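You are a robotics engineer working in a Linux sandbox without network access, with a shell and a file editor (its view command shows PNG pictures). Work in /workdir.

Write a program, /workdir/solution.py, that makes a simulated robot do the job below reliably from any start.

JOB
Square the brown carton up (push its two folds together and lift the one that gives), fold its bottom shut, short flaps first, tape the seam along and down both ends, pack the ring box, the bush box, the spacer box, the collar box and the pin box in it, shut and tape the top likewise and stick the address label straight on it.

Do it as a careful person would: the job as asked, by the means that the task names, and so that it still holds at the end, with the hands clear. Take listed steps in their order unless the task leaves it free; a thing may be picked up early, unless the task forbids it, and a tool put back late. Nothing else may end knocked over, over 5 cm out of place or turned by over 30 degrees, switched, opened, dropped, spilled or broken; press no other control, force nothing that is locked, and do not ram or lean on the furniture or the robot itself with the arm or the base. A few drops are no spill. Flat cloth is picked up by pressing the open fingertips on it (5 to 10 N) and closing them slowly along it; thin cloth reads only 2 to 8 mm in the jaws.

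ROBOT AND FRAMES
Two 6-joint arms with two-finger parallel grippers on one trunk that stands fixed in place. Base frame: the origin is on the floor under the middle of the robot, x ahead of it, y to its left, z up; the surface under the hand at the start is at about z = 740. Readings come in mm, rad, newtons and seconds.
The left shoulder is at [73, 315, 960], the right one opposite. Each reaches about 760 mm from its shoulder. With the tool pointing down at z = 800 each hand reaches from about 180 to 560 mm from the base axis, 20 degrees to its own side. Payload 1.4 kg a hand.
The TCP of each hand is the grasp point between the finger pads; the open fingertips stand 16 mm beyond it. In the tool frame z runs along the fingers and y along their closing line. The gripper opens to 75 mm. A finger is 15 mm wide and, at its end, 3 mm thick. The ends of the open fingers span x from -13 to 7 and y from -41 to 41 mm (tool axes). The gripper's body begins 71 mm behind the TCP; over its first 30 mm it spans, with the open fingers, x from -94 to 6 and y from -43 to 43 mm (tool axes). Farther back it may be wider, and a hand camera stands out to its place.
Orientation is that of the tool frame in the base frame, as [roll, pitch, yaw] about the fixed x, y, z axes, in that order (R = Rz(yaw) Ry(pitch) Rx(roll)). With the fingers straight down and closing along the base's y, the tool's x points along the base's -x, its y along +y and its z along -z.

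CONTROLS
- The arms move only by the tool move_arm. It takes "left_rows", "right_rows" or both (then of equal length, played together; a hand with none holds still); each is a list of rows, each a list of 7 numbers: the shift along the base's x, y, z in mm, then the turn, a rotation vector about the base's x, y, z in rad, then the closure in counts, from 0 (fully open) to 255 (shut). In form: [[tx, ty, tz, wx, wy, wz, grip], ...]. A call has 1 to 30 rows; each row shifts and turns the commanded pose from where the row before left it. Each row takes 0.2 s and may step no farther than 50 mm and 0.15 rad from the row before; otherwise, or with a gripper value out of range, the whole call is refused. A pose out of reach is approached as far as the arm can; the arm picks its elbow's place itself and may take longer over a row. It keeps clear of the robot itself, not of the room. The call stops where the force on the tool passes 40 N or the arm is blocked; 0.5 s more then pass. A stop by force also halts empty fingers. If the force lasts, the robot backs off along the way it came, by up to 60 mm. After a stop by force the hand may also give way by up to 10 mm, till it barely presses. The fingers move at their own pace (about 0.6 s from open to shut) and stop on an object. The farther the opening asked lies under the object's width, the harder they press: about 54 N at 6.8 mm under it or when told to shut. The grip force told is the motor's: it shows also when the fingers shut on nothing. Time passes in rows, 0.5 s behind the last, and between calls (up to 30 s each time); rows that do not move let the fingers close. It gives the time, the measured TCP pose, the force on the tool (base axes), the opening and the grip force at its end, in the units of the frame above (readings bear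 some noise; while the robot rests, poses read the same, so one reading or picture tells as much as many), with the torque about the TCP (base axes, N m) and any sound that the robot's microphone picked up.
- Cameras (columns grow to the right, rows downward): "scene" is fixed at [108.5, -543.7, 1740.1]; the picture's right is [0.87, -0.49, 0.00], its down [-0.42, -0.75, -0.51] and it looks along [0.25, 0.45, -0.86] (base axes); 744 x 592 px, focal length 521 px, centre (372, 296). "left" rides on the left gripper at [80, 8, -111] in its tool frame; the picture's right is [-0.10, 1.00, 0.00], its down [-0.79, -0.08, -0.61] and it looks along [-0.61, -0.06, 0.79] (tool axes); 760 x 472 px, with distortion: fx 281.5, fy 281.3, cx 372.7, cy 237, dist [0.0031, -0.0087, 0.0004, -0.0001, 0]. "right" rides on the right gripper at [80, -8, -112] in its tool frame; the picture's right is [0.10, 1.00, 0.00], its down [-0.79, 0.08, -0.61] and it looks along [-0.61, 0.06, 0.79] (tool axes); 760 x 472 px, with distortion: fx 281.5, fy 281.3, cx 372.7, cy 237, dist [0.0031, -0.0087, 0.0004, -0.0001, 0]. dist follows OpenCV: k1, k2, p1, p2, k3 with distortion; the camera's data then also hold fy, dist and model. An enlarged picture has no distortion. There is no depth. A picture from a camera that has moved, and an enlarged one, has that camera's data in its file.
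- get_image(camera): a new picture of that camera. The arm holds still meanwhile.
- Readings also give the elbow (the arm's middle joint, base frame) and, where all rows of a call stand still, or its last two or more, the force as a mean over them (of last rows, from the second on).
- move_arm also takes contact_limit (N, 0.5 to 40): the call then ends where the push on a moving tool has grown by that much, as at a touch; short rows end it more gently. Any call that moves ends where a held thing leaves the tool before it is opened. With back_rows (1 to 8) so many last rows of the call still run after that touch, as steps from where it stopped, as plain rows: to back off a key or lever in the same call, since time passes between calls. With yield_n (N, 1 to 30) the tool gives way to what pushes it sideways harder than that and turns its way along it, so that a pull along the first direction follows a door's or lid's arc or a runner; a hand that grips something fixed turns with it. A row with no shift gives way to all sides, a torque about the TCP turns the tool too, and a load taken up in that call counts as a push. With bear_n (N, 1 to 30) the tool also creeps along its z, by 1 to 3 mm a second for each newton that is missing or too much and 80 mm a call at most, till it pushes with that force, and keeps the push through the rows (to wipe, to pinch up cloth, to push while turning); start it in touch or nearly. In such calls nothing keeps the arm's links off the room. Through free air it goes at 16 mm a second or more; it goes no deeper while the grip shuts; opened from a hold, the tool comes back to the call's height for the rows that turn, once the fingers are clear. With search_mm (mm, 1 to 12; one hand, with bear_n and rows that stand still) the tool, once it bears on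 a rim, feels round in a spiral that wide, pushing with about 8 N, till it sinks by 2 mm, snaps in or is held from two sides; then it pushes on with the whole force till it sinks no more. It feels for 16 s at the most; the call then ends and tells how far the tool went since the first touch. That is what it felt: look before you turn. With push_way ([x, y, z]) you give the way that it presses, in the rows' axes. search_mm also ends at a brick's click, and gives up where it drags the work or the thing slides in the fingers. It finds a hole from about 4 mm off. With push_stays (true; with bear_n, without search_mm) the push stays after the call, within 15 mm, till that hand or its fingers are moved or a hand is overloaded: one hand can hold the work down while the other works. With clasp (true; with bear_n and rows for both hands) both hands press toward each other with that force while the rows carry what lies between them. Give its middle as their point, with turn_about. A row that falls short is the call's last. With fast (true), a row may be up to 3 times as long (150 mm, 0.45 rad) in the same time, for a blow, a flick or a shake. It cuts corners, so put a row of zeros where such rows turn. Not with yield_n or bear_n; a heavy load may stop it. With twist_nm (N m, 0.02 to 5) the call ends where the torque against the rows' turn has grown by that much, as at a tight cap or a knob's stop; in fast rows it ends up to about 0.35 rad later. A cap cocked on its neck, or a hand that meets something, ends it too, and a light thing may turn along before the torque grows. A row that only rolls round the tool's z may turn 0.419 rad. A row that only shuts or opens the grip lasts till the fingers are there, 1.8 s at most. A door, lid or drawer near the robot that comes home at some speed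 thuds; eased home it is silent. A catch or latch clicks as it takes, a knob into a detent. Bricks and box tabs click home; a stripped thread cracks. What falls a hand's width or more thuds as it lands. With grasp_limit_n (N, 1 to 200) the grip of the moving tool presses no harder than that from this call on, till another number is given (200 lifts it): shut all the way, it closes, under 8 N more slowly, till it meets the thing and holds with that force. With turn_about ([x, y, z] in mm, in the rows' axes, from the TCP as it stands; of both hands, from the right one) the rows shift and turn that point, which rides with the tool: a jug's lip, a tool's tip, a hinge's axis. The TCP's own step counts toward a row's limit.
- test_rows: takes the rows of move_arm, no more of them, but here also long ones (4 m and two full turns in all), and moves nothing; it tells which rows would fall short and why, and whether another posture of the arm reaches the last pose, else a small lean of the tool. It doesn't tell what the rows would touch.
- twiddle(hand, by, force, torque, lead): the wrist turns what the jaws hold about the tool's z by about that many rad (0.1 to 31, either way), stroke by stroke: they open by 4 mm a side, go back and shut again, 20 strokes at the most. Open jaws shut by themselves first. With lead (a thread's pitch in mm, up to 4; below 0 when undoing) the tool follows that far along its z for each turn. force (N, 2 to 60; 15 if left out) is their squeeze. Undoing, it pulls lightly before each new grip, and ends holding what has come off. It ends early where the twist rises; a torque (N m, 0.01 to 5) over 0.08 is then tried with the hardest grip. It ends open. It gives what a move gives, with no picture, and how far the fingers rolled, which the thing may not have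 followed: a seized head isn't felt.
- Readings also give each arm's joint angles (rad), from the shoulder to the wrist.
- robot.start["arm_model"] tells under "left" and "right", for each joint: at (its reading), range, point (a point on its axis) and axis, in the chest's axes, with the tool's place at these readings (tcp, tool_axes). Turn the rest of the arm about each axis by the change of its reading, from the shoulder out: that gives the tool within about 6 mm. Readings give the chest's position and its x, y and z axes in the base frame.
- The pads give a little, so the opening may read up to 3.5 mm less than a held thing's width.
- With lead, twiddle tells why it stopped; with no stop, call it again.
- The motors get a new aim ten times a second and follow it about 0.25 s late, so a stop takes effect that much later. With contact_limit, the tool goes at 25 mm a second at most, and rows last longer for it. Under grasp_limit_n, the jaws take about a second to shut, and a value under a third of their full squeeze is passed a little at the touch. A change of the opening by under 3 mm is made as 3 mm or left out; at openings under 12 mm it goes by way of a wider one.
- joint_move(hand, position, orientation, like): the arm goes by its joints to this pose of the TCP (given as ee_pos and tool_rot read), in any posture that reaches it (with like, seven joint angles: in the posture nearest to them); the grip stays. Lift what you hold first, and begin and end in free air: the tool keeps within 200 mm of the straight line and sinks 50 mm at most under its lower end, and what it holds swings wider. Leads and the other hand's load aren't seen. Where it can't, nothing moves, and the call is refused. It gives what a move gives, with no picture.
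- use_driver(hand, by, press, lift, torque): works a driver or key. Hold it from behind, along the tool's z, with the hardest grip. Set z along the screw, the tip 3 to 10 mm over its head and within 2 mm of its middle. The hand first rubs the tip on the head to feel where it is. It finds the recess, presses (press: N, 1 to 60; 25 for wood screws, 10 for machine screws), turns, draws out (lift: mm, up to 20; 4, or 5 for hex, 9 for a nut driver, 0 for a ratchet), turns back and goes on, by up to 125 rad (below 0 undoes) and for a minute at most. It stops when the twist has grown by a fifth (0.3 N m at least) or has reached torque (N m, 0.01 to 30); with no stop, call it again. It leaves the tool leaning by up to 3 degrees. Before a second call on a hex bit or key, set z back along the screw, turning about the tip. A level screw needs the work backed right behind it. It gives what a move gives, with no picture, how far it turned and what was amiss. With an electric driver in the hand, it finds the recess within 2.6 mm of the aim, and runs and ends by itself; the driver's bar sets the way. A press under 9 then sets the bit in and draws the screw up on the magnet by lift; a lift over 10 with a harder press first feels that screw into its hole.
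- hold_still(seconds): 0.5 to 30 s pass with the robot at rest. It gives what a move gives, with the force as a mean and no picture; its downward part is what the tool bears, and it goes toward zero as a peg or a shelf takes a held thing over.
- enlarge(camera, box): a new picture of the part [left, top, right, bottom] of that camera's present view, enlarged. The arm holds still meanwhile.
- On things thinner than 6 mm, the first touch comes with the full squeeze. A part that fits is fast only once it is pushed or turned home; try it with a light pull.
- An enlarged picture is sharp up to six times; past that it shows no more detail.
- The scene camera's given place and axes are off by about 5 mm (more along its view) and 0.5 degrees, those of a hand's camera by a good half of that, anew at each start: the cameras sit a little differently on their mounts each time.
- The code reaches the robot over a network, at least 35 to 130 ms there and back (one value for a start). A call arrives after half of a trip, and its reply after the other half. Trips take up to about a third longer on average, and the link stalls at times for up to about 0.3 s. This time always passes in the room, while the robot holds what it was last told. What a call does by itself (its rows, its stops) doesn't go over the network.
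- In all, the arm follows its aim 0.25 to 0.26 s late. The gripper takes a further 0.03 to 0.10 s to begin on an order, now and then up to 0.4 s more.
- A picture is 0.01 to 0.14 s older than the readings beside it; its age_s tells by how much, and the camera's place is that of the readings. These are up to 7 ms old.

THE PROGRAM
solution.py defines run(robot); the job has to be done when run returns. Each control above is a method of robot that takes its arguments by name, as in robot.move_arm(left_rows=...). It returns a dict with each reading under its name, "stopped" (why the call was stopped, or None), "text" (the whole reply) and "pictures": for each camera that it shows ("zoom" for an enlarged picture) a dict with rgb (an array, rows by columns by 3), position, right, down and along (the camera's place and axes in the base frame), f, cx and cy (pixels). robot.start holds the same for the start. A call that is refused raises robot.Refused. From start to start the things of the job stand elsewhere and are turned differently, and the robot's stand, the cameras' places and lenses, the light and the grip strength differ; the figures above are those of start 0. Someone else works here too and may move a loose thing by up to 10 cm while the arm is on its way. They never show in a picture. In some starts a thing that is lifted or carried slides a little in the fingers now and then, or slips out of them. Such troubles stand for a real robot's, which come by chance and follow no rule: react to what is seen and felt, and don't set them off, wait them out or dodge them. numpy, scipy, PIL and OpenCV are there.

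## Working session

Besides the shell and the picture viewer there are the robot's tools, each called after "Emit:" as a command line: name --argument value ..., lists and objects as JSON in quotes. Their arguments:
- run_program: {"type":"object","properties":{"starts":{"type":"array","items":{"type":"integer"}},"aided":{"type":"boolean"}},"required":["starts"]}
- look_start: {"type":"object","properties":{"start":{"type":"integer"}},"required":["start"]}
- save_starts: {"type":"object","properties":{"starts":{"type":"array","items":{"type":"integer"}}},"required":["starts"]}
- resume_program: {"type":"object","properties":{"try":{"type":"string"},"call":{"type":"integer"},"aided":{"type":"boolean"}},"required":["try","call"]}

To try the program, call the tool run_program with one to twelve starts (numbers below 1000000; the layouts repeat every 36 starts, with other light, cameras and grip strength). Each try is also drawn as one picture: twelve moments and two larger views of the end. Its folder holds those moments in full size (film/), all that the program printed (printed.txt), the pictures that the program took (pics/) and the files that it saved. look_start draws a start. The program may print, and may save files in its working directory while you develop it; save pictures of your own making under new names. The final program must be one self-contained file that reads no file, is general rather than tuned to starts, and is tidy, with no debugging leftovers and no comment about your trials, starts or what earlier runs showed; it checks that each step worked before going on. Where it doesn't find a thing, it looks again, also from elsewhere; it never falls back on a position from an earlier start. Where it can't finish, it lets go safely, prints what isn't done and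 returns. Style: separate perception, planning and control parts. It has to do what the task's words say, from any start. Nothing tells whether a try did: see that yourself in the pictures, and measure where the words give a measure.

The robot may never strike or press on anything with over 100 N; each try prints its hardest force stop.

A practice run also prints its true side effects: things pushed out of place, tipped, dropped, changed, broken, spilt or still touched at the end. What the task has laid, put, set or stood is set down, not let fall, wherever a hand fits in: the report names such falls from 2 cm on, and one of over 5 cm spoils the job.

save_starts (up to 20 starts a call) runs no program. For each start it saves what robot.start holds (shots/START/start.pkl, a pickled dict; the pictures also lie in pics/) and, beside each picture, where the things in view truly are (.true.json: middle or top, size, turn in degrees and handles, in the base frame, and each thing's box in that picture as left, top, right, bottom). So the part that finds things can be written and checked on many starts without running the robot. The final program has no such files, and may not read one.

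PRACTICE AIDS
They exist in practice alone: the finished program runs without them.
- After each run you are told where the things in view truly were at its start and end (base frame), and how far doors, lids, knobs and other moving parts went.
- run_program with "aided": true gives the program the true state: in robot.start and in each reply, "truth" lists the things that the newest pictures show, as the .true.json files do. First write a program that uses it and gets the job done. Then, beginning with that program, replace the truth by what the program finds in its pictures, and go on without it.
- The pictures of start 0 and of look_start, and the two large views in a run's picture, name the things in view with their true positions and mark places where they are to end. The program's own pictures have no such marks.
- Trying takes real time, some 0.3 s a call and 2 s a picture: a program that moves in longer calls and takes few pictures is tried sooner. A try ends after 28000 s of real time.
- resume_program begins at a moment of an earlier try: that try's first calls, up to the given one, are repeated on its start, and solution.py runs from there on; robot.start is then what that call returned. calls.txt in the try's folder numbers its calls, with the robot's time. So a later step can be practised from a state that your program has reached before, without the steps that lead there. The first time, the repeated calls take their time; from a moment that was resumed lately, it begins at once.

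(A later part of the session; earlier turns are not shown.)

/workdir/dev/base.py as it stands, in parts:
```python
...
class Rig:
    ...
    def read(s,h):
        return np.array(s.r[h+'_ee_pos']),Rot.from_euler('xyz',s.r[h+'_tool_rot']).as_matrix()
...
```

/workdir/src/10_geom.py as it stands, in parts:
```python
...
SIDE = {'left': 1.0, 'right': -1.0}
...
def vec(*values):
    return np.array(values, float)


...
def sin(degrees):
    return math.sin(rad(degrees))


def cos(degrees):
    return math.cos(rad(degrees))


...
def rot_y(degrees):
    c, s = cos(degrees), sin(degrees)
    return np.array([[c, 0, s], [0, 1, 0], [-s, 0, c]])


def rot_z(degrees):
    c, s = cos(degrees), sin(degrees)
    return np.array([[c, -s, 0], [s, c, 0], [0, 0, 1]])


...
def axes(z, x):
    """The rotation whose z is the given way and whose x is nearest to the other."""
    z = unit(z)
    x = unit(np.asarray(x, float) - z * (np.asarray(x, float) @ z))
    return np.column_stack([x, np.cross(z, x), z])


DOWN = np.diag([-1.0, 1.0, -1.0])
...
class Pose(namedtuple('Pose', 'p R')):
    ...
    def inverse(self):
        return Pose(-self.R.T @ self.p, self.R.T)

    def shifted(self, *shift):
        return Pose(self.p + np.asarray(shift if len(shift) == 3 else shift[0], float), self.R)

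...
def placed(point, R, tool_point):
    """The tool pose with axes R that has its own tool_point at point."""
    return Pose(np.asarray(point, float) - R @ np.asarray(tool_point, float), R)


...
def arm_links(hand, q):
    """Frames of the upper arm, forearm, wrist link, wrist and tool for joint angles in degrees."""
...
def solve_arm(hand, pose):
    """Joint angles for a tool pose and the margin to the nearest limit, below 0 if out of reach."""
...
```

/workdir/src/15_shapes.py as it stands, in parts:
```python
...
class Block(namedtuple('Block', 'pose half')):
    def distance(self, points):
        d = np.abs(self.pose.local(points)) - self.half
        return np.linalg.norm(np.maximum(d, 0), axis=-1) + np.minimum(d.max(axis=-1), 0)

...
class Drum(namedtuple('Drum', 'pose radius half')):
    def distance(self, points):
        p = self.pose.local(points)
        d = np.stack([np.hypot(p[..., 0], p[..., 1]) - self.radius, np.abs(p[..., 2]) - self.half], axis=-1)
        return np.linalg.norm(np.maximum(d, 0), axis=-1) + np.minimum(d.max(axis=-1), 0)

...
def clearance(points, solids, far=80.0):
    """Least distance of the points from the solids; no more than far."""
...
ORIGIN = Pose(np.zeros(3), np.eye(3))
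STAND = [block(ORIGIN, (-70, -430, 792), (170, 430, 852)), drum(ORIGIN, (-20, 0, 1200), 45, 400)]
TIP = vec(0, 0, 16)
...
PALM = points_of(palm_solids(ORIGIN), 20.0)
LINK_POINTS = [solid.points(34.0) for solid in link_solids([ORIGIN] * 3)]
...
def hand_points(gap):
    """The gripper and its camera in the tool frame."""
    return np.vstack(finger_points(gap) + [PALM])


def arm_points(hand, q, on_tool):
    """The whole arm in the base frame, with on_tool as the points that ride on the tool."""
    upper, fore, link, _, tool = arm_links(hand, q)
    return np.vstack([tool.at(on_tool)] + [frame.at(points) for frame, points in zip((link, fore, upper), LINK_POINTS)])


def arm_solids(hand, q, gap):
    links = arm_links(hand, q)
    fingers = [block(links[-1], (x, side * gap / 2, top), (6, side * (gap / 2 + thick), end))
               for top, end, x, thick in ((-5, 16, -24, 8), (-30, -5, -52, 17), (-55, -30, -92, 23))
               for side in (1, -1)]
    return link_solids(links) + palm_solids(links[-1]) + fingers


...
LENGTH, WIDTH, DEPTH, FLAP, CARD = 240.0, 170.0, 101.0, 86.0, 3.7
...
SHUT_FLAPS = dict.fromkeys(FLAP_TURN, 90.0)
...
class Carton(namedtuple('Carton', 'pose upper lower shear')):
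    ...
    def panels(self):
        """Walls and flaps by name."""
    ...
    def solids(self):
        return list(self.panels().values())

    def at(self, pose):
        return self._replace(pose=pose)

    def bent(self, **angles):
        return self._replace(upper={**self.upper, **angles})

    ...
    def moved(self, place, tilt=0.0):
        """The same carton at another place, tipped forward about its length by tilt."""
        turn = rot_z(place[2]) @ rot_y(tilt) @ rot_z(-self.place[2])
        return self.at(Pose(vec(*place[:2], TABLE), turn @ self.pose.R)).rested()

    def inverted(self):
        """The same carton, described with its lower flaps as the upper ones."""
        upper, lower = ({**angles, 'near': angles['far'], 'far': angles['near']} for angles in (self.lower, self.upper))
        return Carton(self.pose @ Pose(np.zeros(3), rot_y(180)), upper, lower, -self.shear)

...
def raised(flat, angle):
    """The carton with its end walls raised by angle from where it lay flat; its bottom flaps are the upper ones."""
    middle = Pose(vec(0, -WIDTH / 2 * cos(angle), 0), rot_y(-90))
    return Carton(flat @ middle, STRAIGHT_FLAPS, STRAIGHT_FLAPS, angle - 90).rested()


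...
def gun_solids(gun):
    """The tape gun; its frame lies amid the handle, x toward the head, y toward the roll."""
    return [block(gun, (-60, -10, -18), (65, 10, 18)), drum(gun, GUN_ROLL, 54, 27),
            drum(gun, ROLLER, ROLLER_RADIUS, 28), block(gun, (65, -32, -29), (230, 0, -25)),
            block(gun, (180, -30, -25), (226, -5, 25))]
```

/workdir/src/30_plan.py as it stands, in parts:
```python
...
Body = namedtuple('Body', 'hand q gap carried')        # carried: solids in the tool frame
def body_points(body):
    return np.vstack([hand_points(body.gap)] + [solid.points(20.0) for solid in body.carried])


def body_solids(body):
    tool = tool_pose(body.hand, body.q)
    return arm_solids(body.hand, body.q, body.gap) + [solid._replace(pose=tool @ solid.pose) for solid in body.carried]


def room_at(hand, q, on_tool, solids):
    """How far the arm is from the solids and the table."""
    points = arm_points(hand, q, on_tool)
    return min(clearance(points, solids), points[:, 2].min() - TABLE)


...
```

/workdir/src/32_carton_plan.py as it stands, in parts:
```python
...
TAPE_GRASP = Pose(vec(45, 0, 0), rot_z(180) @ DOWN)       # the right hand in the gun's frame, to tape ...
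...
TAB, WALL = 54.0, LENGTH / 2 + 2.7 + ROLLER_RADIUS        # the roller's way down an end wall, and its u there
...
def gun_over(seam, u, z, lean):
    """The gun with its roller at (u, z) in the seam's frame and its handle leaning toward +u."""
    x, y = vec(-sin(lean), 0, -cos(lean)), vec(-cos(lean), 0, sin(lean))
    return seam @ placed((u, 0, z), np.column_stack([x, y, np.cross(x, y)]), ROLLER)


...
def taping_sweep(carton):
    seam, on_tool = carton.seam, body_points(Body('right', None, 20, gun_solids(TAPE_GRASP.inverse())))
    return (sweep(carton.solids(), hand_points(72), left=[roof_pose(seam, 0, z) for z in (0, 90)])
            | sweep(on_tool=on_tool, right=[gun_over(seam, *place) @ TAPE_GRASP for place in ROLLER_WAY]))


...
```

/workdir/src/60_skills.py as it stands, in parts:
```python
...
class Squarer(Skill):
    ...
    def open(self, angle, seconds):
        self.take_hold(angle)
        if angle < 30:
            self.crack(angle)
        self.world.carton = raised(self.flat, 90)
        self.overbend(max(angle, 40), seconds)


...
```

```bash
cd /workdir; cat src/10_geom.py src/40_ctrl.py
```

```text
import math
from collections import namedtuple
from itertools import combinations, product

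import cv2
import numpy as np
from scipy import ndimage, sparse
from scipy.optimize import least_squares
from scipy.spatial.transform import Rotation

# =============================================================================
# Geometry and arm kinematics (mm, base frame)
# =============================================================================

TABLE = 740.0
SIDE = {'left': 1.0, 'right': -1.0}
OTHER = {'left': 'right', 'right': 'left'}
rad, deg = math.radians, math.degrees


class Trouble(Exception):
    """A step could not be done or did not check out."""


class Stopped(Trouble):
    """The robot ended a move early."""


def vec(*values):
    return np.array(values, float)


def norm(v):
    return float(np.linalg.norm(v))


def unit(v):
    return np.asarray(v, float) / norm(v)


def sin(degrees):
    return math.sin(rad(degrees))


def cos(degrees):
    return math.cos(rad(degrees))


def wrap(angle, period=360.0):
    return (angle + period / 2) % period - period / 2


def rot_x(degrees):
    c, s = cos(degrees), sin(degrees)
    return np.array([[1, 0, 0], [0, c, -s], [0, s, c]])


def rot_y(degrees):
    c, s = cos(degrees), sin(degrees)
    return np.array([[c, 0, s], [0, 1, 0], [-s, 0, c]])


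def rot_z(degrees):
    c, s = cos(degrees), sin(degrees)
    return np.array([[c, -s, 0], [s, c, 0], [0, 0, 1]])


def to_rotvec(R):
    return Rotation.from_matrix(R).as_rotvec()


def from_rotvec(w):
    return Rotation.from_rotvec(w).as_matrix()


def axes(z, x):
    """The rotation whose z is the given way and whose x is nearest to the other."""
    z = unit(z)
    x = unit(np.asarray(x, float) - z * (np.asarray(x, float) @ z))
    return np.column_stack([x, np.cross(z, x), z])


DOWN = np.diag([-1.0, 1.0, -1.0])
UP = vec(0, 0, 1)


class Pose(namedtuple('Pose', 'p R')):
    """A rigid frame: origin p and axes R."""

    def __matmul__(self, other):
        return Pose(self.p + self.R @ other.p, self.R @ other.R)

    def at(self, *point):
        """Local point(s) in the outer frame."""
        local = np.asarray(point if len(point) == 3 else point[0], float)
        return self.p + local @ self.R.T

    def local(self, point):
        return (np.asarray(point, float) - self.p) @ self.R

    def inverse(self):
        return Pose(-self.R.T @ self.p, self.R.T)

    def shifted(self, *shift):
        return Pose(self.p + np.asarray(shift if len(shift) == 3 else shift[0], float), self.R)

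    def backed(self, distance):
        return Pose(self.p - distance * self.R[:, 2], self.R)

    def toward(self, other, share):
        turn = to_rotvec(other.R @ self.R.T)
        return Pose(self.p + share * (other.p - self.p), from_rotvec(share * turn) @ self.R)

    def gap(self, other):
        """Distance (mm) and angle (degrees) to another frame."""
        return norm(other.p - self.p), deg(norm(to_rotvec(other.R @ self.R.T)))

    @property
    def yaw(self):
        return deg(math.atan2(self.R[1, 0], self.R[0, 0]))


def flat_pose(x, y, yaw, z=TABLE):
    return Pose(vec(x, y, z), rot_z(yaw))


def placed(point, R, tool_point):
    """The tool pose with axes R that has its own tool_point at point."""
    return Pose(np.asarray(point, float) - R @ np.asarray(tool_point, float), R)


LIMITS = np.degrees([[-2.58, 3.02], [-1.536, 2.059], [0.035, 3.054],
                     [-1.536, 1.536], [0.035, 3.107], [-2.059, 2.059]])
UPPER_ARM, FOREARM, WRIST = 264.0, vec(245, 0, 60), 74.0
WRIST_TO_TCP = vec(44, 0, 166.3)
TOOL_AT_ZERO = np.array([[0, 0, 1.0], [0, 1, 0], [-1, 0, 0]])


def arm_links(hand, q):
    """Frames of the upper arm, forearm, wrist link, wrist and tool for joint angles in degrees."""
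    s = SIDE[hand]
    R = rot_z(-s * q[0])
    upper = Pose(vec(60, 300 * s, 960) + 20 * R[:, 0], R @ rot_y(q[1]))
    fore = Pose(upper.at(0, 0, UPPER_ARM), upper.R @ rot_y(q[2] - 90))
    link = Pose(fore.at(FOREARM), fore.R @ rot_y(q[3]))
    wrist = Pose(link.at(WRIST, 0, 0), link.R @ rot_z(s * (q[4] - 90)))
    R = wrist.R @ rot_x(-s * q[5]) @ TOOL_AT_ZERO
    return upper, fore, link, wrist, Pose(wrist.p + R @ WRIST_TO_TCP, R)


def tool_pose(hand, q):
    return arm_links(hand, q)[-1]


def solve_arm(hand, pose):
    """Joint angles for a tool pose and the margin to the nearest limit, below 0 if out of reach."""
    s = SIDE[hand]
    wrist = pose.p - pose.R @ WRIST_TO_TCP - vec(60, 300 * s, 960)
    swing = deg(math.atan2(wrist[1], wrist[0]))
    wrist = rot_z(-swing) @ wrist - vec(20, 0, 0)
    R = rot_z(-swing) @ pose.R
    sideways = deg(math.asin(min(1.0, max(-1.0, R[1, 2]))))
    pitch = deg(math.atan2(-R[2, 2], R[0, 2]))
    pitch += 360 if pitch < -115 else 0
    rest = (rot_y(pitch) @ rot_z(sideways)).T @ R @ TOOL_AT_ZERO.T
    roll = deg(math.atan2(rest[2, 1], rest[1, 1]))
    joint = wrist - WRIST * vec(cos(pitch), 0, -sin(pitch))
    span, fore = math.hypot(joint[0], joint[2]), norm(FOREARM)
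    bend = deg(math.acos(min(1.0, max(-1.0, (span ** 2 - UPPER_ARM ** 2 - fore ** 2) / (2 * UPPER_ARM * fore)))))
    lift = deg(math.atan2(joint[0], joint[2]) - math.atan2(fore * sin(bend), UPPER_ARM + fore * cos(bend)))
    elbow = bend + deg(math.atan2(FOREARM[2], FOREARM[0]))
    q = vec(-s * swing, lift, elbow, pitch + 90 - lift - elbow, s * sideways + 90, -s * roll)
    return q, min((q - LIMITS[:, 0]).min(), (LIMITS[:, 1] - q).min(), (UPPER_ARM + fore - span) / 1.5)


def jacobian(hand, q):
    """Tool motion (m, rad) for each radian of each joint."""
    s = SIDE[hand]
    upper, fore, link, wrist, tool = arm_links(hand, q)
    ways = [-s * UP, upper.R[:, 1], fore.R[:, 1], link.R[:, 1], s * link.R[:, 2], -s * wrist.R[:, 0]]
    points = [vec(60, 300 * s, 0), upper.p, fore.p, link.p, wrist.p, wrist.p]
    return np.array([np.r_[np.cross(w, tool.p - p) / 1000, w] for w, p in zip(ways, points)]).T


# =============================================================================
# Control: soft arms with friction
# =============================================================================

JOINT_READINGS = [0, 1, 3, 4, 5, 6]
JOINT_STIFFNESS = vec(80, 80, 80, 10, 10, 10)             # N m per rad
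JOINT_DRAG = vec(0.33, 0.27, 0.35, 0.50, 0.72, 0.75)      # degrees that friction holds a joint back ...
DRAG_BY_LOAD = vec(0.09, 0.095, 0.09, 0.33, 0.33, 0.33)   # ... and more for each N m that it bears
JOINT_SAG = vec(0.05, -0.08, -0.28, 0.1, 0, 0)
JOINT_FLEX = vec(0.05, 0.055, 0.03, 0.21, 0.3, 0.3)       # degrees for each N m that the readings do not show
BACKLASH = vec(0.18, 0.05, 0.05, 0.04, 0.11, 0.06)
LINK_WEIGHTS = ((11.8, (0, 0, 132)), (9.8, (130, 0, 50)), (4.4, (70, 0, 40)), (3.9, (30, 0, 0)), (7.4, (-40, 0, -80)))
ROW_TIME, ROW_SHIFT, ROW_TURN, CALL_ROWS = 0.2, 48.0, 8.3, 30
OPEN, SHUT, FULL_GAP = 0, 255, 75.0


def closure(gap):
    return int(round(np.clip(SHUT * (1 - gap / FULL_GAP), OPEN, SHUT)))


def wrench(pose, force, tool_point):
    """Force and torque about the TCP for a force that the tool exerts at one of its points."""
    return np.r_[force, np.cross(pose.R @ np.asarray(tool_point, float), force) / 1000]


def weight_torques(hand, q):
    """What the arm's own weight asks of the shoulder, elbow and wrist."""
    links = arm_links(hand, q)
    way = links[0].R[:, 0] * cos(q[1]) + links[0].R[:, 2] * sin(q[1])
    torques = np.zeros(6)
    for j in range(3):
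        torques[j + 1] = -sum(weight * (link.at(middle) - links[j].p) @ way
                              for link, (weight, middle) in list(zip(links, LINK_WEIGHTS))[j:]) / 1000
    return torques


class Arm:
    """One arm's state: where it is wanted, what was sent and what it reads."""

    def __init__(self, hand, reply):
        self.hand = hand
        self.fault = np.zeros(12)       # true less read: joint angles, the camera's place and its turn
        self.lead = np.zeros(6)         # added to the command to overcome friction
        self.torque = np.zeros(6)       # what the joints are asked to exert on the world
        self.load = None                # weight and its middle (tool frame) of what is carried
        self.carried = []               # its shape (tool frame)
        self.grip = OPEN
        self.take(reply)
        self.forget_command()

    def take(self, reply):
        self.read = np.degrees(np.array(reply[self.hand + '_joint angles'])[JOINT_READINGS])
        self.opening = float(reply[self.hand + '_finger_gap'])
        self.force = np.array(reply[self.hand + '_force'], float)

    def forget_command(self):
        """Take the arm's present place as its command, as after a stop."""
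        self.lead, self.torque = np.zeros(6), np.zeros(6)
        self.aim = self.pose
        self.sent, self.homed = tool_pose(self.hand, self.read), False

    def correct(self, fault):
        """Take on newly learnt faults; the arm stays where it is."""
        self.aim = tool_pose(self.hand, solve_arm(self.hand, self.aim)[0] + fault[:6] - self.fault[:6])
        self.fault = fault

    def bend(self, q):
        return -JOINT_FLEX * (weight_torques(self.hand, q) + self.torque) - BACKLASH * np.clip(self.lead / 0.3, -1, 1)

    @property
    def q(self):
        return self.read + self.fault[:6] + self.bend(self.read)

    @property
    def pose(self):
        return tool_pose(self.hand, self.q)

    @property
    def body(self):
        return Body(self.hand, solve_arm(self.hand, self.aim)[0], self.opening, self.carried)

    @property
    def miss(self):
        """Joint angles still missing to the aim."""
        return solve_arm(self.hand, self.aim)[0] - self.q

    def drag(self, q):
        return JOINT_DRAG + DRAG_BY_LOAD * np.abs(weight_torques(self.hand, q) + self.torque)

    def command(self, q):
        q = q - self.fault[:6] - self.bend(q) + JOINT_SAG + self.lead + np.degrees(self.torque / JOINT_STIFFNESS)
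        return tool_pose(self.hand, np.clip(q, LIMITS[:, 0] + 0.3, LIMITS[:, 1] - 0.3))

    def commands(self, path, push):
        """Poses to send so that the tool truly follows path while exerting push(pose)."""
        before = solve_arm(self.hand, self.aim)[0]
        before -= np.clip(self.miss, -0.6, 0.6)
        torque, out = self.torque, []
        for i, pose in enumerate(path):
            q = solve_arm(self.hand, pose)[0]
            asked = push(pose) if push else np.zeros(6)
            if self.load:
                asked = asked + wrench(pose, self.load[0] * UP, self.load[1])
            share = min(1.0, (i + 1) / min(3, len(path)))
            self.torque = torque + share * (jacobian(self.hand, q).T @ asked - torque)
            drag = 0.95 * self.drag(q)
            self.lead = np.clip(self.lead + 5 * (q - before), -drag, drag)
            out.append(self.command(q))
            before = q
        self.aim = path[-1]
        return out

    def nudges(self):
        """Poses to send that ease each joint up to its aim."""
        q, miss = solve_arm(self.hand, self.aim)[0], self.miss
        drag, way = self.drag(q), np.sign(miss)
        short = way * self.lead > 0.7 * drag
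        lead = np.where(short, self.lead + 0.9 * miss, 0.85 * drag * way)
        lead = np.clip(np.where(np.abs(miss) > 0.15, lead, self.lead), -3.5, 3.5)
        start, out = self.lead, []
        for share in (0.55, 0.8, 0.93, 1.0):
            self.lead = start + share * (lead - start)
            out.append(self.command(q))
        return out


def timed(routes, speed, turn_speed):
    """Sample the hands' routes (equally many waypoints each) once a row, easing in and out."""
    count = len(next(iter(routes.values())))
    spans = []
    for i in range(count - 1):
        gaps = [route[i].gap(route[i + 1]) for route in routes.values()]
        spans.append(max(1e-6, max(max(d / speed, a / turn_speed) for d, a in gaps)))
    marks = np.r_[0, np.cumsum(spans)]
    rows = int(math.ceil(marks[-1] / ROW_TIME + 1.2))
    weights = np.ones(rows)
    weights[0], weights[-1] = 0.6, 0.3
    if rows > 3:
        weights[-2] = 0.7
    places = np.interp(np.cumsum(weights) / weights.sum() * marks[-1], marks, np.arange(count))
    paths = {}
    for hand, route in routes.items():
        index = np.minimum(places.astype(int), count - 2)
        paths[hand] = [route[i].toward(route[i + 1], s - i) for i, s in zip(index, places)]
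    return paths


class Rig:
    """Both arms and the cameras."""

    def __init__(self, robot):
        self.robot = robot
        self.arms = {hand: Arm(hand, robot.start) for hand in SIDE}
        self.stopped, self.heard = None, ''

    def __getitem__(self, hand):
        return self.arms[hand]

    def call(self, name, **arguments):
        reply = getattr(self.robot, name)(**arguments)
        if 'left_joint angles' in reply:
            for arm in self.arms.values():
                arm.take(reply)
        text = reply.get('text') or ''
        self.heard += ''.join(line for line in text.split('\n') if line.startswith('heard'))
        self.stopped = reply.get('stopped') or ('out of reach' if 'out of reach' in text else None)
        return reply

    def send(self, commands, **options):
        """Play the commanded poses; too long steps are split. False if the robot stopped early."""
        rows, self.heard = {hand: [] for hand in commands}, ''
        for step in zip(*commands.values()):
            gaps = [self[hand].sent.gap(pose) for hand, pose in zip(commands, step)]
            parts = max(1, int(math.ceil(max(max(d / ROW_SHIFT, a / ROW_TURN) for d, a in gaps))))
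            for hand, pose in zip(commands, step):
                arm = self[hand]
                row = np.r_[pose.p - arm.sent.p, to_rotvec(pose.R @ arm.sent.R.T)] / parts
                rows[hand] += [[float(v) for v in row] + [int(arm.grip)]] * parts
                arm.sent = pose
        total = len(next(iter(rows.values())))
        for first in range(0, total, CALL_ROWS):
            self.call('move_arm', **{hand + '_rows': part[first:first + CALL_ROWS] for hand, part in rows.items()},
                      **options)
            if self.stopped:
                for hand in commands:
                    self[hand].forget_command()
                return False
        return True

    def move(self, speed=150.0, turn=32.0, push=None, rest=0, **routes):
        """Move along straight lines through the given waypoints, hands in step."""
        routes = {hand: [route] if isinstance(route, Pose) else list(route) for hand, route in routes.items()}
        longest = max(len(route) for route in routes.values())
        routes = {hand: [self[hand].aim] + route + route[-1:] * (longest - len(route))
                  for hand, route in routes.items()}
        paths = timed(routes, speed, turn)
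        return self.send({hand: self[hand].commands(path + path[-1:] * rest, (push or {}).get(hand))
                          for hand, path in paths.items()})

    def swing(self, speed=210.0, turn=42.0, **ways):
        """Move through the given postures along straight lines in joint space."""
        routes = {}
        for hand, way in ways.items():
            way = np.array([self[hand].body.q] + list(way))
            marks = np.cumsum([0] + [joint_span(a, b) + 1e-6 for a, b in zip(way, way[1:])])
            places = np.linspace(0, marks[-1], 41)[1:]
            postures = np.column_stack([np.interp(places, marks, angles) for angles in way.T])
            routes[hand] = [tool_pose(hand, q) for q in postures]
        return self.move(speed, turn, **routes)

    def settle(self, *hands, within=1.5, tries=2):
        """Nudge free hands until they read where they are wanted."""
        for _ in range(tries):
            gaps = {hand: self[hand].aim.gap(self[hand].pose) for hand in hands}
            commands = {hand: self[hand].nudges() for hand, (distance, angle) in gaps.items()
                        if distance > within or angle > within / 2}
            if not commands or not self.send(commands):
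                break

    def jaws(self, rows=1, limit=None, **gaps):
        """Set the openings (mm) while the arms stand still."""
        for hand, gap in gaps.items():
            self[hand].grip = closure(gap)
        options = {} if limit is None else {'grasp_limit_n': limit}
        return self.send({hand: [self[hand].sent] * rows for hand in gaps}, **options)

    def look(self, *hands):
        """The views of the hands' cameras once the arms have come to rest."""
        self.send({hand: [self[hand].sent] for hand in hands})
        views = []
        for hand in hands:
            arm = self[hand]
            picture = self.call('get_image', camera=hand)['pictures'][hand]
            view = View(hand, picture, arm.read, arm.bend(arm.read), arm.opening)
            view.pose = camera_pose(view, arm.fault)
            views.append(view)
        return views

    def home(self, hand):
        """Make a small move by the joints, after which the robot's command is known exactly."""
        arm = self[hand]
        q = np.clip(arm.read - vec(0, 0, 0, 2, 0, 0), LIMITS[:, 0] + 5, LIMITS[:, 1] - 5)
        sent = tool_pose(hand, q)
        try:
            self.call('joint_move', hand=hand, position=[float(v) for v in sent.p],
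                      orientation=[float(v) for v in Rotation.from_matrix(sent.R).as_euler('xyz')],
                      like=[float(v) for v in np.radians(np.insert(q, 2, 0.0))])
        except self.robot.Refused:
            return
        arm.forget_command()
        if not self.stopped:
            arm.sent, arm.homed = sent, True
```

```bash
cd /workdir; cat /tmp/p.py; cat src/34_table_plan.py | sed -n 95,217p
```

```text
exec(open('/workdir/dev/lib.py').read())
lying=raised(ORIGIN,90); standing=lying.moved(lying.place,90); closed=standing.bent(**SHUT_FLAPS)
tipped=closed.moved(closed.place,90); full=tipped.moved(tipped.place,90).inverted().bent(**SHUT_FLAPS)
on=hand_points(10); gun=gun_solids(TAPE_GRASP.inverse())
def study(c,place,lean):
    c=c.moved(vec(*place)); S=c.seam; B=[]; m=99
    for u,z in ((146,-14),(WALL,-TAB)):
        q,sp=solve_arm('right',gun_over(S,u,z,lean)@TAPE_GRASP); B+=body_solids(Body('right',q,20,gun)); m=min(m,sp)
    out=[]
    for u,w,yaw,ln,roll in product((-60,-20,20,60),(-55,0,55),range(-100,1,20),(20,32,44,54),(-90,-45,0,45,180)):
        p=placed(S.at(u,w,0),rot_z(yaw)@rot_y(-ln)@DOWN@rot_z(roll),TIP); q,sp=solve_arm('left',p); sp=min(sp,solve_arm('left',p.shifted(0,0,25))[1])
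        if sp>6:
            P=arm_points('left',q,on); out.append((min(clearance(P,B,150),3*clearance(p.at(PALM),c.solids())),sp,(u,w,yaw,ln,roll),q))
    out.sort(key=lambda o:-o[0]); print(place,lean,'right margin %.0f'%m)
    for o in out[:2]+[o for o in out if o[2][3]<40][:2]: print('    %.0f %.0f'%o[:2],o[2],o[3])
for place in ((460,-58,32),(400,-58,32),(460,-108,32),(420,-58,16)): study(closed,place,62)
study(closed,(460,-58,32),75); study(full,(460,-58,32),62); study(full,(400,-58,32),62)
    if worth < 0:
        raise Trouble('no free place for the box')
    return pose


def upright_grasps(box):
    return [grasp for cost, grasp in box_grasps(box) if cost < 0.6]


def gun_grasp(hold):
    return Grasp('right', hold, hold, 20.0, 50.0)


def gun_sweep(gun):
    return sweep(gun_solids(gun), hand_points(50), right=[(gun @ hold).backed(height) for hold in (TAPE_GRASP, CARRY_GRASP)
                                                           for height in (0, HOVER + 15)])


def best_gun_rest(world, busy):
    """Where the gun can lie out of the way such that the hand can take it either way."""
    fixtures, boxes = world.fixtures(), list(world.boxes.values())
    options = [(abs(x - 340) / 60 + abs(y + 380) / 80 + abs(yaw + 82) / 10, flat_pose(x, y, yaw, TABLE + GUN_HEIGHT))
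               for x, y, yaw in product(range(230, 460, 20), range(-460, -290, 20), range(-110, -49, 10))]

    def room(gun):
        solids = gun_solids(gun)
        least = min(on_table(world.table, gun.at(np.array([(60, 0, 0), GUN_ROLL, (150, -20, 0)]))).min() - 15, clearance(busy, solids))
        if least < 0:
            return least - 20
        taken = gun_sweep(gun)
        return min(least, taken.room(fixtures), 25) - 2 * (clearance(taken.points, boxes) < 20)

    gun, worth = best_of(options, room, 25)
    if worth < -5:
        raise Trouble('no free place for the tape gun')
    return gun


def best_place(world, wanted, spans, carton, *works):
    """The place (x, y, yaw) near the wanted one where the carton stands on the table and each work(place) has room."""
    fixtures = world.fixtures()

    def room(place):
        low = np.vstack([panel.corners for panel in carton.moved(place).solids()])
        least = on_table(world.table, place + 0.8 * (low[low[:, 2] < TABLE + 5] - place)).min()
        for work in works:
            least = min(least, work(place).room(fixtures)) if least > -10 else least
        return least

    return best_of([(norm(np.multiply(step, (1, 1, 4))) / 12, np.add(wanted, step)) for step in product(*spans)], room, 22)[0]


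def place_clear_of(world, gun):
    """The nearest place for the carton that leaves room to lay the gun down."""
    carton, solids = world.carton, world.solids('carton')
    needed = sweep(gun_solids(gun), hand_points(50), right=[(gun @ CARRY_GRASP).backed(height) for height in (0, HOVER)]).points

    def room(place):
        least = clearance(needed, carton.moved(place).solids())
        if least < 0 or norm(place - carton.place) < 1:
            return least
        return min(least, carry_sweep(carton, slide_path(carton, place), SLIDE_SPOT, solids).room(solids))

    steps = product((-20, 0, 20), (0, 30, 50, 70, 90), (0, -10, -20))
    return best_of([(norm(step) / 12, carton.place + step) for step in steps], room, 18)[0]


def low_points(sweeps):
    """The sweeps' points near the table, thinned out."""
    points = np.vstack([step.points for step in sweeps])
    points = points[points[:, 2] < TABLE + 90]
    return points[np.unique(np.rint(points / 12), axis=0, return_index=True)[1]]


class Layout:
    """Where each step is done with the carton, and the space that the steps take."""

    def __init__(self, world):
        near = (range(-80, 61, 20), range(-75, 26, 25), (0,))
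        turned = (range(-80, 41, 20), range(-50, 26, 25), range(-16, 9, 8))
        fixtures, flat, lying = world.fixtures(), flat_frame(world.carton), raised(ORIGIN, 90)
        standing = lying.moved(lying.place, 90)
        closed = standing.bent(**SHUT_FLAPS)
        tipped = closed.moved(closed.place, 90)
        upright = tipped.moved(tipped.place, 90).inverted()
        full = upright.bent(**SHUT_FLAPS)
        taken = []

        def carried(carton, start, make_path, spot):
            return lambda place: carry_sweep(carton.moved(start), make_path(carton.moved(start), place), spot, fixtures)

        def choose(wanted, spans, carton, *works):
            place = best_place(world, wanted, spans, carton, *works)
            taken.extend(work(place) for work in works)
            return place

        def packing(place):
            return spreading_sweep(upright.moved(place)) | folding_sweep(upright.moved(place), -68)

        self.squaring = choose((410, 15, 0), near, lying, lambda place: squaring_sweep(flat_pose(*place)),
                               lambda place: sweep([flat_solids(frame)[0] for frame in drag_path(flat, flat_pose(*place), fixtures)[3:]]))
        self.folding = choose((400, 0, 0), near, standing, lambda place: folding_sweep(standing.moved(place)),
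                              carried(lying, self.squaring, tumble_path, STAND_SPOT))
        self.bottom = choose((460, -58, 32), turned, closed, lambda place: taping_sweep(closed.moved(place)),
                             carried(closed, self.folding, slide_path, SLIDE_SPOT))
        self.tipping = choose((420, 0, 0), (near[0], near[1], (0, 12, 24)), tipped, carried(closed, self.bottom, tumble_path, TIP_SPOT))
        self.packing = choose((390, 0, 0), near, upright, packing, carried(tipped, self.tipping, tumble_path, TIP_SPOT))
        self.top = choose((460, -58, 32), turned, full, lambda place: taping_sweep(full.moved(place)) | labelling_sweep(full.moved(place)),
                          carried(full, self.packing, slide_path, SLIDE_SPOT))
        self.open_carton = upright.moved(self.packing).bent(left=-66, right=-66)
        taken.append(sweep([flat_solids(frame)[0] for frame in drag_path(flat, flat_pose(*self.squaring), fixtures)]))
        self.gun_rest = best_gun_rest(world, low_points(taken))
        self.busy = low_points(taken + [gun_sweep(self.gun_rest)])
        self.verdicts = {}

    def misplaced(self, name, world):
        """Whether a box lies in the way, or where it could not be packed from."""
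        box = world.boxes[name]
        key = (name, *box.pose.p)
        if key not in self.verdicts:
            self.verdicts[key] = (box.distance(self.busy).min() < BERTH - 4
                                  or not best_packing(name, box, self.open_carton, world.fixtures())[0])
        return self.verdicts[key]
```

```bash
cd /workdir; cat > /tmp/p2.py <<'EOF'
exec(open('/workdir/dev/lib.py').read())
lying=raised(ORIGIN,90); standing=lying.moved(lying.place,90); closed=standing.bent(**SHUT_FLAPS)
tipped=closed.moved(closed.place,90); full=tipped.moved(tipped.place,90).inverted().bent(**SHUT_FLAPS)
on=hand_points(10); gun=gun_solids(TAPE_GRASP.inverse())
names=['link','fore','upper','palm','camarm','cam','wrist']+['fing']*6+['handle','roll','roller','plate','head']
def pairs(q,B):
    upper,fore,link,_,tool=arm_links('left',q)
    parts={'tool':tool.at(on),'link':link.at(LINK_POINTS[0]),'fore':fore.at(LINK_POINTS[1]),'upper':upper.at(LINK_POINTS[2])}
    o=sorted((float(s.distance(P).min()),n,names[i%len(names)]) for n,P in parts.items() for i,s in enumerate(B))
    return ' '.join('%s/%s %.0f'%(a,b,d) for d,a,b in o[:4])
def study(c,place,lean):
    c=c.moved(vec(*place)); S=c.seam; B=[]; m=99
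    for u,z in ((146,-14),(WALL,-TAB)):
        q,sp=solve_arm('right',gun_over(S,u,z,lean)@TAPE_GRASP); bd=Body('right',q,20,gun); B+=body_solids(bd); m=min(m,sp)
        rr=room_at('right',q,body_points(bd),STAND)
    out=[]
    for u,w,yaw,ln,roll in product((-60,-20,20,60),(-55,0,55),range(-100,1,20),(20,32,44,54,64),(-90,-45,0,45)):
        p=placed(S.at(u,w,0),rot_z(yaw)@rot_y(-ln)@DOWN@rot_z(roll),TIP); q,sp=solve_arm('left',p); sp=min(sp,solve_arm('left',p.shifted(0,0,25))[1])
        if sp>6:
            P=arm_points('left',q,on); out.append((min(clearance(P,B,150),3*clearance(p.at(PALM),c.solids())),sp,(u,w,yaw,ln,roll),q))
    out.sort(key=lambda o:-o[0]); print(place,lean,'right margin %.0f room %.0f'%(m,rr), np.round(solve_arm('right',gun_over(S,u,z,lean)@TAPE_GRASP)[0]))
    for o in out[:2]: print('    %.0f %.0f'%o[:2],o[2],np.round(o[3]),pairs(o[3],B))
for lean in (62,80,95): study(closed,(460,-58,32),lean)
study(closed,(460,-100,32),80); study(closed,(420,-100,32),80);study(closed,(420,-100,45),80); study(closed,(420,-58,16),85); study(closed,(500,-58,16),85)
study(full,(460,-58,32),62); study(full,(460,-100,32),62)
EOF
time python3 /tmp/p2.py
```

```text
(460, -58, 32) 62 right margin 34 room 61 [ 71.  27. 123. -60. 129. -62.]
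    18 66 (20, 0, -40, 44, -45) [37. 22. 98. 16. 88. 43.] upper/link 18 tool/roll 20 fore/roll 26 tool/roll 29
    17 28 (60, -55, -80, 32, 45) [ 30.  30.  79.  50.  66. -90.] tool/roll 17 upper/palm 18 upper/link 19 tool/roll 22
(460, -58, 32) 80 right margin 27 room 45 [ 75.  42. 118. -70. 133. -80.]
    24 45 (60, -55, -80, 54, 0) [ 22.  26.  92.  25.  47. -43.] upper/link 24 tool/plate 24 upper/palm 28 upper/wrist 31
    22 52 (60, 55, -20, 54, -45) [ 51.   8. 123.   0. 115.  65.] tool/roll 22 upper/link 28 tool/roll 29 tool/head 33
(460, -58, 32) 95 right margin 20 room -6 [ 76.  54. 114. -78. 134. -95.]
    28 42 (60, 55, -20, 64, -45) [ 53.   7. 133. -19. 120.  61.] upper/link 28 tool/head 29 tool/roll 33 tool/roller 38
    25 59 (60, -55, -60, 44, -90) [21. 25. 97. 21. 64. 59.] upper/link 25 tool/plate 27 tool/head 34 tool/roller 34
(460, -100, 32) 80 right margin 20 room 51 [ 73.  37. 129. -76. 131. -80.]
    35 48 (60, 55, -20, 44, -45) [ 53.  18. 102.  21. 112.  70.] tool/roll 35 upper/link 39 tool/roll 41 tool/head 41
    33 47 (20, 0, -60, 44, -90) [35. 30. 90. 18. 73. 71.] tool/roll 33 upper/palm 34 tool/plate 35 upper/link 37
(420, -100, 32) 80 right margin 19 room 23 [ 79.  36. 132. -78. 137. -80.]
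    35 43 (60, 55, -20, 44, -45) [ 58.  14. 107.  22. 115.  75.] tool/roll 35 upper/palm 41 tool/roll 41 tool/head 41
    33 48 (60, 55, -40, 32, -45) [51. 20. 94. 34. 96. 55.] upper/palm 33 upper/link 40 upper/fing 41 tool/head 41
(420, -100, 45) 80 right margin 7 room -7 [ 82.  29. 150. -89. 127. -80.]
    35 65 (20, 0, -60, 44, 45) [ 49.  21.  98.  17.  83. -53.] upper/handle 35 tool/plate 44 tool/head 46 upper/fing 46
    35 63 (60, -55, -60, 44, 0) [ 37.  17. 102.  19.  75. -17.] upper/handle 35 tool/plate 36 tool/roll 42 tool/roll 42
(420, -58, 16) 85 right margin 24 room 30 [ 76.  56.  93. -59. 150. -85.]
    8 42 (60, 55, -40, 54, -45) [ 45.  -1. 133.  -6.  94.  48.] upper/wrist 8 upper/link 10 upper/link 14 upper/wrist 15
    8 31 (60, 55, -40, 64, -45) [ 45.  -2. 144. -25.  94.  47.] upper/wrist 8 fore/fore 9 upper/link 10 fore/fore 13
(500, -58, 16) 85 right margin 17 room 34 [ 67.  60.  84. -54. 141. -85.]
    53 62 (60, 55, -20, 44, 0) [ 45.  19.  99.  21. 107.  19.] upper/link 53 tool/fore 58 tool/head 64 fore/fore 64
    46 55 (20, 55, -20, 44, -45) [ 44.  22.  97.  20. 107.  63.] upper/link 46 upper/wrist 64 upper/link 65 fore/fore 66
(460, -58, 32) 62 right margin 20 room 37 [ 71.  43. 124. -77. 129. -62.]
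    35 46 (20, -55, -80, 54, 0) [ 25.  40.  92.  10.  48. -40.] upper/link 35 upper/palm 37 tool/roll 38 fore/roll 40
    28 31 (20, -55, -80, 44, 45) [ 29.  37.  93.  19.  57. -87.] upper/link 28 tool/roll 32 tool/roll 39 upper/palm 43
(460, -100, 32) 62 right margin 13 room 39 [ 69.  39. 134. -83. 127. -62.]
    37 49 (20, -55, -80, 54, 0) [ 29.  43.  86.   9.  51. -36.] fore/roll 37 tool/roll 38 upper/palm 42 tool/plate 45
    36 34 (20, -55, -40, 32, -90) [33. 42. 84. 22. 87. 84.] tool/roll 36 tool/roll 40 upper/palm 46 tool/plate 48
real	0m29.355s
user	0m29.447s
sys	0m0.044s
```

```bash
cd /workdir; cat > /tmp/p3.py <<'EOF'
exec(open('/workdir/dev/lib.py').read())
lying=raised(ORIGIN,90); standing=lying.moved(lying.place,90); closed=standing.bent(**SHUT_FLAPS)
tipped=closed.moved(closed.place,90); full=tipped.moved(tipped.place,90).inverted().bent(**SHUT_FLAPS)
on=hand_points(10); gun=gun_solids(TAPE_GRASP.inverse())
from collections import Counter
wins=Counter()
def study(c,place,lean=62):
    c=c.moved(vec(*place)); S=c.seam; A=[];G=[]
    sw=taping_sweep(c)
    if sw.spare<0: return '   (%3.0f)   '%sw.spare
    for u,z in ((146,-14),(WALL,-TAB)):
        q,sp=solve_arm('right',gun_over(S,u,z,lean)@TAPE_GRASP); b=body_solids(Body('right',q,20,gun)); A+=b[:-5]; G+=b[-5:]
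    out=[]
    for u,w,yaw,ln,roll in product((-20,20,55),(-50,0,50),(-80,-60,-40,-20),(32,44,54),(-45,0)):
        p=placed(S.at(u,w,0),rot_z(yaw)@rot_y(-ln)@DOWN@rot_z(roll),TIP); q,sp=solve_arm('left',p); sp=min(sp,solve_arm('left',p.shifted(0,0,25))[1])
        if sp>6:
            P=arm_points('left',q,on); out.append((min(clearance(P,A,150),clearance(P,G,150)+14,3*clearance(p.at(PALM),c.solids())+14),(u,w,yaw,ln,roll)))
    b=max(out); wins[b[1]]+=1
    return '%3.0f/%2.0f/%2.0f  '%(b[0],sw.spare,clearance(sw.points,STAND))
for c,n in ((closed,'bottom'),(full,'top')):
  for yaw in (8,20,32):
    print(n,'yaw',yaw,' y=-58,-100,-140,-180')
    for x in (400,440,480,520):
        print('  x',x,''.join(study(c,(x,y,yaw)) for y in (-58,-100,-140,-180)))
print(wins.most_common(14))
EOF
time python3 /tmp/p3.py
```

```text
bottom yaw 8  y=-58,-100,-140,-180
  x 400    ( -6)    16/19/64   22/20/64   18/ 7/64  
  x 440    (-12)    25/12/64   21/ 6/64     ( -9)   
  x 480    (-20)    29/ 0/64     (-13)      (-27)   
  x 520    (-29)      (-20)      (-32)      (-45)   
bottom yaw 20  y=-58,-100,-140,-180
  x 400  14/24/34   14/25/37   19/25/40   29/15/43  
  x 440  16/27/52   17/29/59   17/16/64   16/ 0/64  
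  x 480  23/21/64   17/12/64     ( -1)      (-16)   
  x 520  21/ 5/64     ( -6)      (-19)      (-34)   
bottom yaw 32  y=-58,-100,-140,-180
  x 400  22/30/ 5   34/28/ 5   41/24/ 5   44/19/ 5  
  x 440  25/34/30   37/29/32   40/22/35   38/ 5/39  
  x 480  26/34/54   30/20/58   34/ 6/64     (-10)   
  x 520  24/16/64   20/ 2/64     (-12)      (-27)   
top yaw 8  y=-58,-100,-140,-180
  x 400  19/ 7/32   19/10/33   25/12/35   25/16/37  
  x 440  35/ 1/32   35/16/33   30/16/34   29/16/36  
  x 480    ( -7)    39/18/51   34/12/48     ( -3)   
  x 520    (-17)    43/ 5/64     ( -8)      (-22)   
top yaw 20  y=-58,-100,-140,-180
  x 400   7/16/26   20/17/26   29/16/26   38/ 9/26  
  x 440  18/19/33   24/19/35   29/17/38   35/11/41  
  x 480  26/22/33   30/23/35   35/20/37   33/ 8/40  
  x 520  40/26/39   38/19/38   38/ 5/38     (-11)   
top yaw 32  y=-58,-100,-140,-180
  x 400  29/19/ 1   49/12/ 1   56/ 5/ 1     ( -2)   
  x 440  29/19/30   44/12/32   53/ 6/33     ( -1)   
  x 480  32/21/37   45/14/39   47/ 7/42   45/ 1/46  
  x 520  33/23/36   36/16/38   37/10/41     ( -4)   
[((20, 50, -40, 44, -45), 9), ((55, 50, -40, 32, -45), 7), ((20, -50, -80, 54, 0), 7), ((20, 0, -40, 44, -45), 5), ((55, 50, -60, 32, -45), 5), ((20, 50, -20, 44, -45), 5), ((55, 50, -20, 44, -45), 4), ((55, 50, -80, 44, 0), 3), ((55, -50, -80, 44, 0), 3), ((55, 50, -40, 44, -45), 3), ((55, 0, -20, 44, -45), 3), ((55, -50, -80, 54, 0), 3), ((20, 0, -20, 44, -45), 3), ((55, 50, -60, 44, -45), 2)]
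real	0m37.126s
user	0m37.244s
sys	0m0.072s
```

```bash
cd /workdir; grep -n "layout\|folding" runs/063_start20/printed.txt | head -5; grep -n -i "other arm" runs/063_start20/trace.txt | head -3 | cut -c1-420; cat > /tmp/p4.py <<'EOF'
exec(open('/workdir/dev/lib.py').read())
lying=raised(ORIGIN,90); standing=lying.moved(lying.place,90)
names=['link','fore','upper','palm','camarm','cam','wrist']+['fing']*6
on=hand_points(0)
def sp(hand,rim,angle,pitch,yaw,dx,endlean):
    side, lean = SIDE[hand], np.interp(angle, (-75, 0, 110, 172), (68, 55, 42, endlean))
    radius, off = np.interp(angle, (-90, 0, 90, 120, 160), (70, 62, 54, 54, 62)), 4.5
    point = (dx, side * (LENGTH / 2 - radius * sin(angle) + off * cos(angle)), radius * cos(angle) + off * sin(angle))
    R = rot_z(side*yaw) @ rot_y(-pitch) @ axes((0, -side * sin(lean), -cos(lean)), (0, side, 0))
    return rim @ placed(point, R, (np.interp(angle, (0, 90, 150), (-6, 3, 6)), 0, 16))
def st(place,pl,pr,yaw,dx,el,ang=177):
    c=standing.moved(vec(*place)); rim=c.rim
    L=sp('left',rim,ang,pl,yaw,dx,el); R=sp('right',rim,ang,pr,yaw,dx,el)
    ql,ml=solve_arm('left',L); qr,mr=solve_arm('right',R)
    B=arm_solids('right',qr,0); upper,fore,link,_,tool=arm_links('left',ql)
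    parts={'tool':tool.at(on),'link':link.at(LINK_POINTS[0]),'fore':fore.at(LINK_POINTS[1])}
    o=sorted((float(s.distance(P).min()),n,names[i]) for n,P in parts.items() for i,s in enumerate(B))
    pan=c.panels(); lf=[pan['upper near'],pan['upper far']]
    return '%s | margin %.0f flaps %.0f'%(' '.join('%s/%s %.0f'%(a,b,d) for d,a,b in o[:3]),min(ml,mr),min(clearance(L.at(on),lf),clearance(R.at(on),lf)))
for place in ((340,0,0),(400,0,0),(440,0,0)):
    print(place)
    for a in ((0,0,0,0,2),(12,12,0,15,2),(18,18,0,25,2),(-10,-10,0,-15,2),(10,-10,0,0,2),(14,-4,0,8,2),(0,0,0,0,8),(12,12,0,15,8),(0,0,15,0,2),(0,0,-15,0,2)): print('  ',a,st(place,*a))
EOF
python3 /tmp/p4.py
```

```text
56: 241   410s   ! left hand out of reach, approached as far as the arm can: row 15 (row 15: the arm would meet the other arm; short by 8.0 mm and 0.07 rad)
57: 241   410s   ! right hand out of reach, approached as far as the arm can: row 15 (row 15: the arm would meet the other arm; short by 4.0 mm and 0.035 rad)
98: 338   620s   ! right hand out of reach, approached as far as the arm can: row 1 (row 1: the arm would meet the other arm; short by 8.0 mm and 0.017 rad)
(340, 0, 0)
   (0, 0, 0, 0, 2) link/link -19 tool/palm 24 tool/fing 28 | margin 32 flaps 41
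   (12, 12, 0, 15, 2) link/link -23 tool/palm 24 tool/fing 28 | margin 45 flaps 36
   (18, 18, 0, 25, 2) link/link -24 tool/palm 24 tool/fing 28 | margin 51 flaps 26
   (-10, -10, 0, -15, 2) link/link -17 fore/fore 22 tool/palm 24 | margin 23 flaps 39
   (10, -10, 0, 0, 2) link/wrist 15 link/link 16 link/fore 20 | margin 21 flaps 24
   (14, -4, 0, 8, 2) link/link 10 link/wrist 14 link/fore 21 | margin 27 flaps 23
   (0, 0, 0, 0, 8) link/link 10 tool/palm 40 tool/fing 44 | margin 37 flaps 41
   (12, 12, 0, 15, 8) link/link 1 tool/palm 40 tool/fing 44 | margin 49 flaps 34
   (0, 0, 15, 0, 2) link/link -15 tool/palm 8 tool/fing 23 | margin 32 flaps 16
   (0, 0, -15, 0, 2) link/link -19 tool/palm 8 tool/fing 23 | margin 33 flaps 16
(400, 0, 0)
   (0, 0, 0, 0, 2) link/link -11 tool/palm 24 tool/fing 28 | margin 27 flaps 41
   (12, 12, 0, 15, 2) link/link -14 tool/palm 24 tool/fing 28 | margin 41 flaps 36
   (18, 18, 0, 25, 2) link/link -14 tool/palm 24 tool/fing 28 | margin 49 flaps 26
   (-10, -10, 0, -15, 2) link/link -9 tool/palm 24 fore/fore 28 | margin 15 flaps 39
   (10, -10, 0, 0, 2) link/link 17 link/wrist 21 link/fore 22 | margin 13 flaps 24
   (14, -4, 0, 8, 2) link/link 12 link/wrist 20 link/fore 23 | margin 20 flaps 23
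   (0, 0, 0, 0, 8) link/link 22 tool/palm 40 tool/fing 44 | margin 31 flaps 41
   (12, 12, 0, 15, 8) link/link 14 tool/palm 40 tool/fing 44 | margin 46 flaps 34
   (0, 0, 15, 0, 2) link/link -8 tool/palm 8 tool/fing 23 | margin 26 flaps 16
   (0, 0, -15, 0, 2) link/link -10 tool/palm 8 tool/fing 23 | margin 28 flaps 16
(440, 0, 0)
   (0, 0, 0, 0, 2) link/link -7 tool/palm 24 tool/fing 28 | margin 22 flaps 41
   (12, 12, 0, 15, 2) link/link -9 tool/palm 24 tool/fing 28 | margin 38 flaps 36
   (18, 18, 0, 25, 2) link/link -9 tool/palm 24 tool/fing 28 | margin 46 flaps 26
   (-10, -10, 0, -15, 2) link/link -5 tool/palm 24 tool/fing 28 | margin 8 flaps 39
   (10, -10, 0, 0, 2) link/link 19 tool/palm 24 link/fore 24 | margin 5 flaps 24
   (14, -4, 0, 8, 2) link/link 14 tool/palm 24 link/fore 24 | margin 14 flaps 23
   (0, 0, 0, 0, 8) link/link 29 tool/palm 40 tool/fing 44 | margin 26 flaps 41
   (12, 12, 0, 15, 8) link/link 21 tool/palm 40 tool/fing 44 | margin 42 flaps 34
   (0, 0, 15, 0, 2) link/link -4 tool/palm 8 tool/fing 23 | margin 20 flaps 16
   (0, 0, -15, 0, 2) link/link -6 tool/palm 8 tool/fing 23 | margin 23 flaps 16
```

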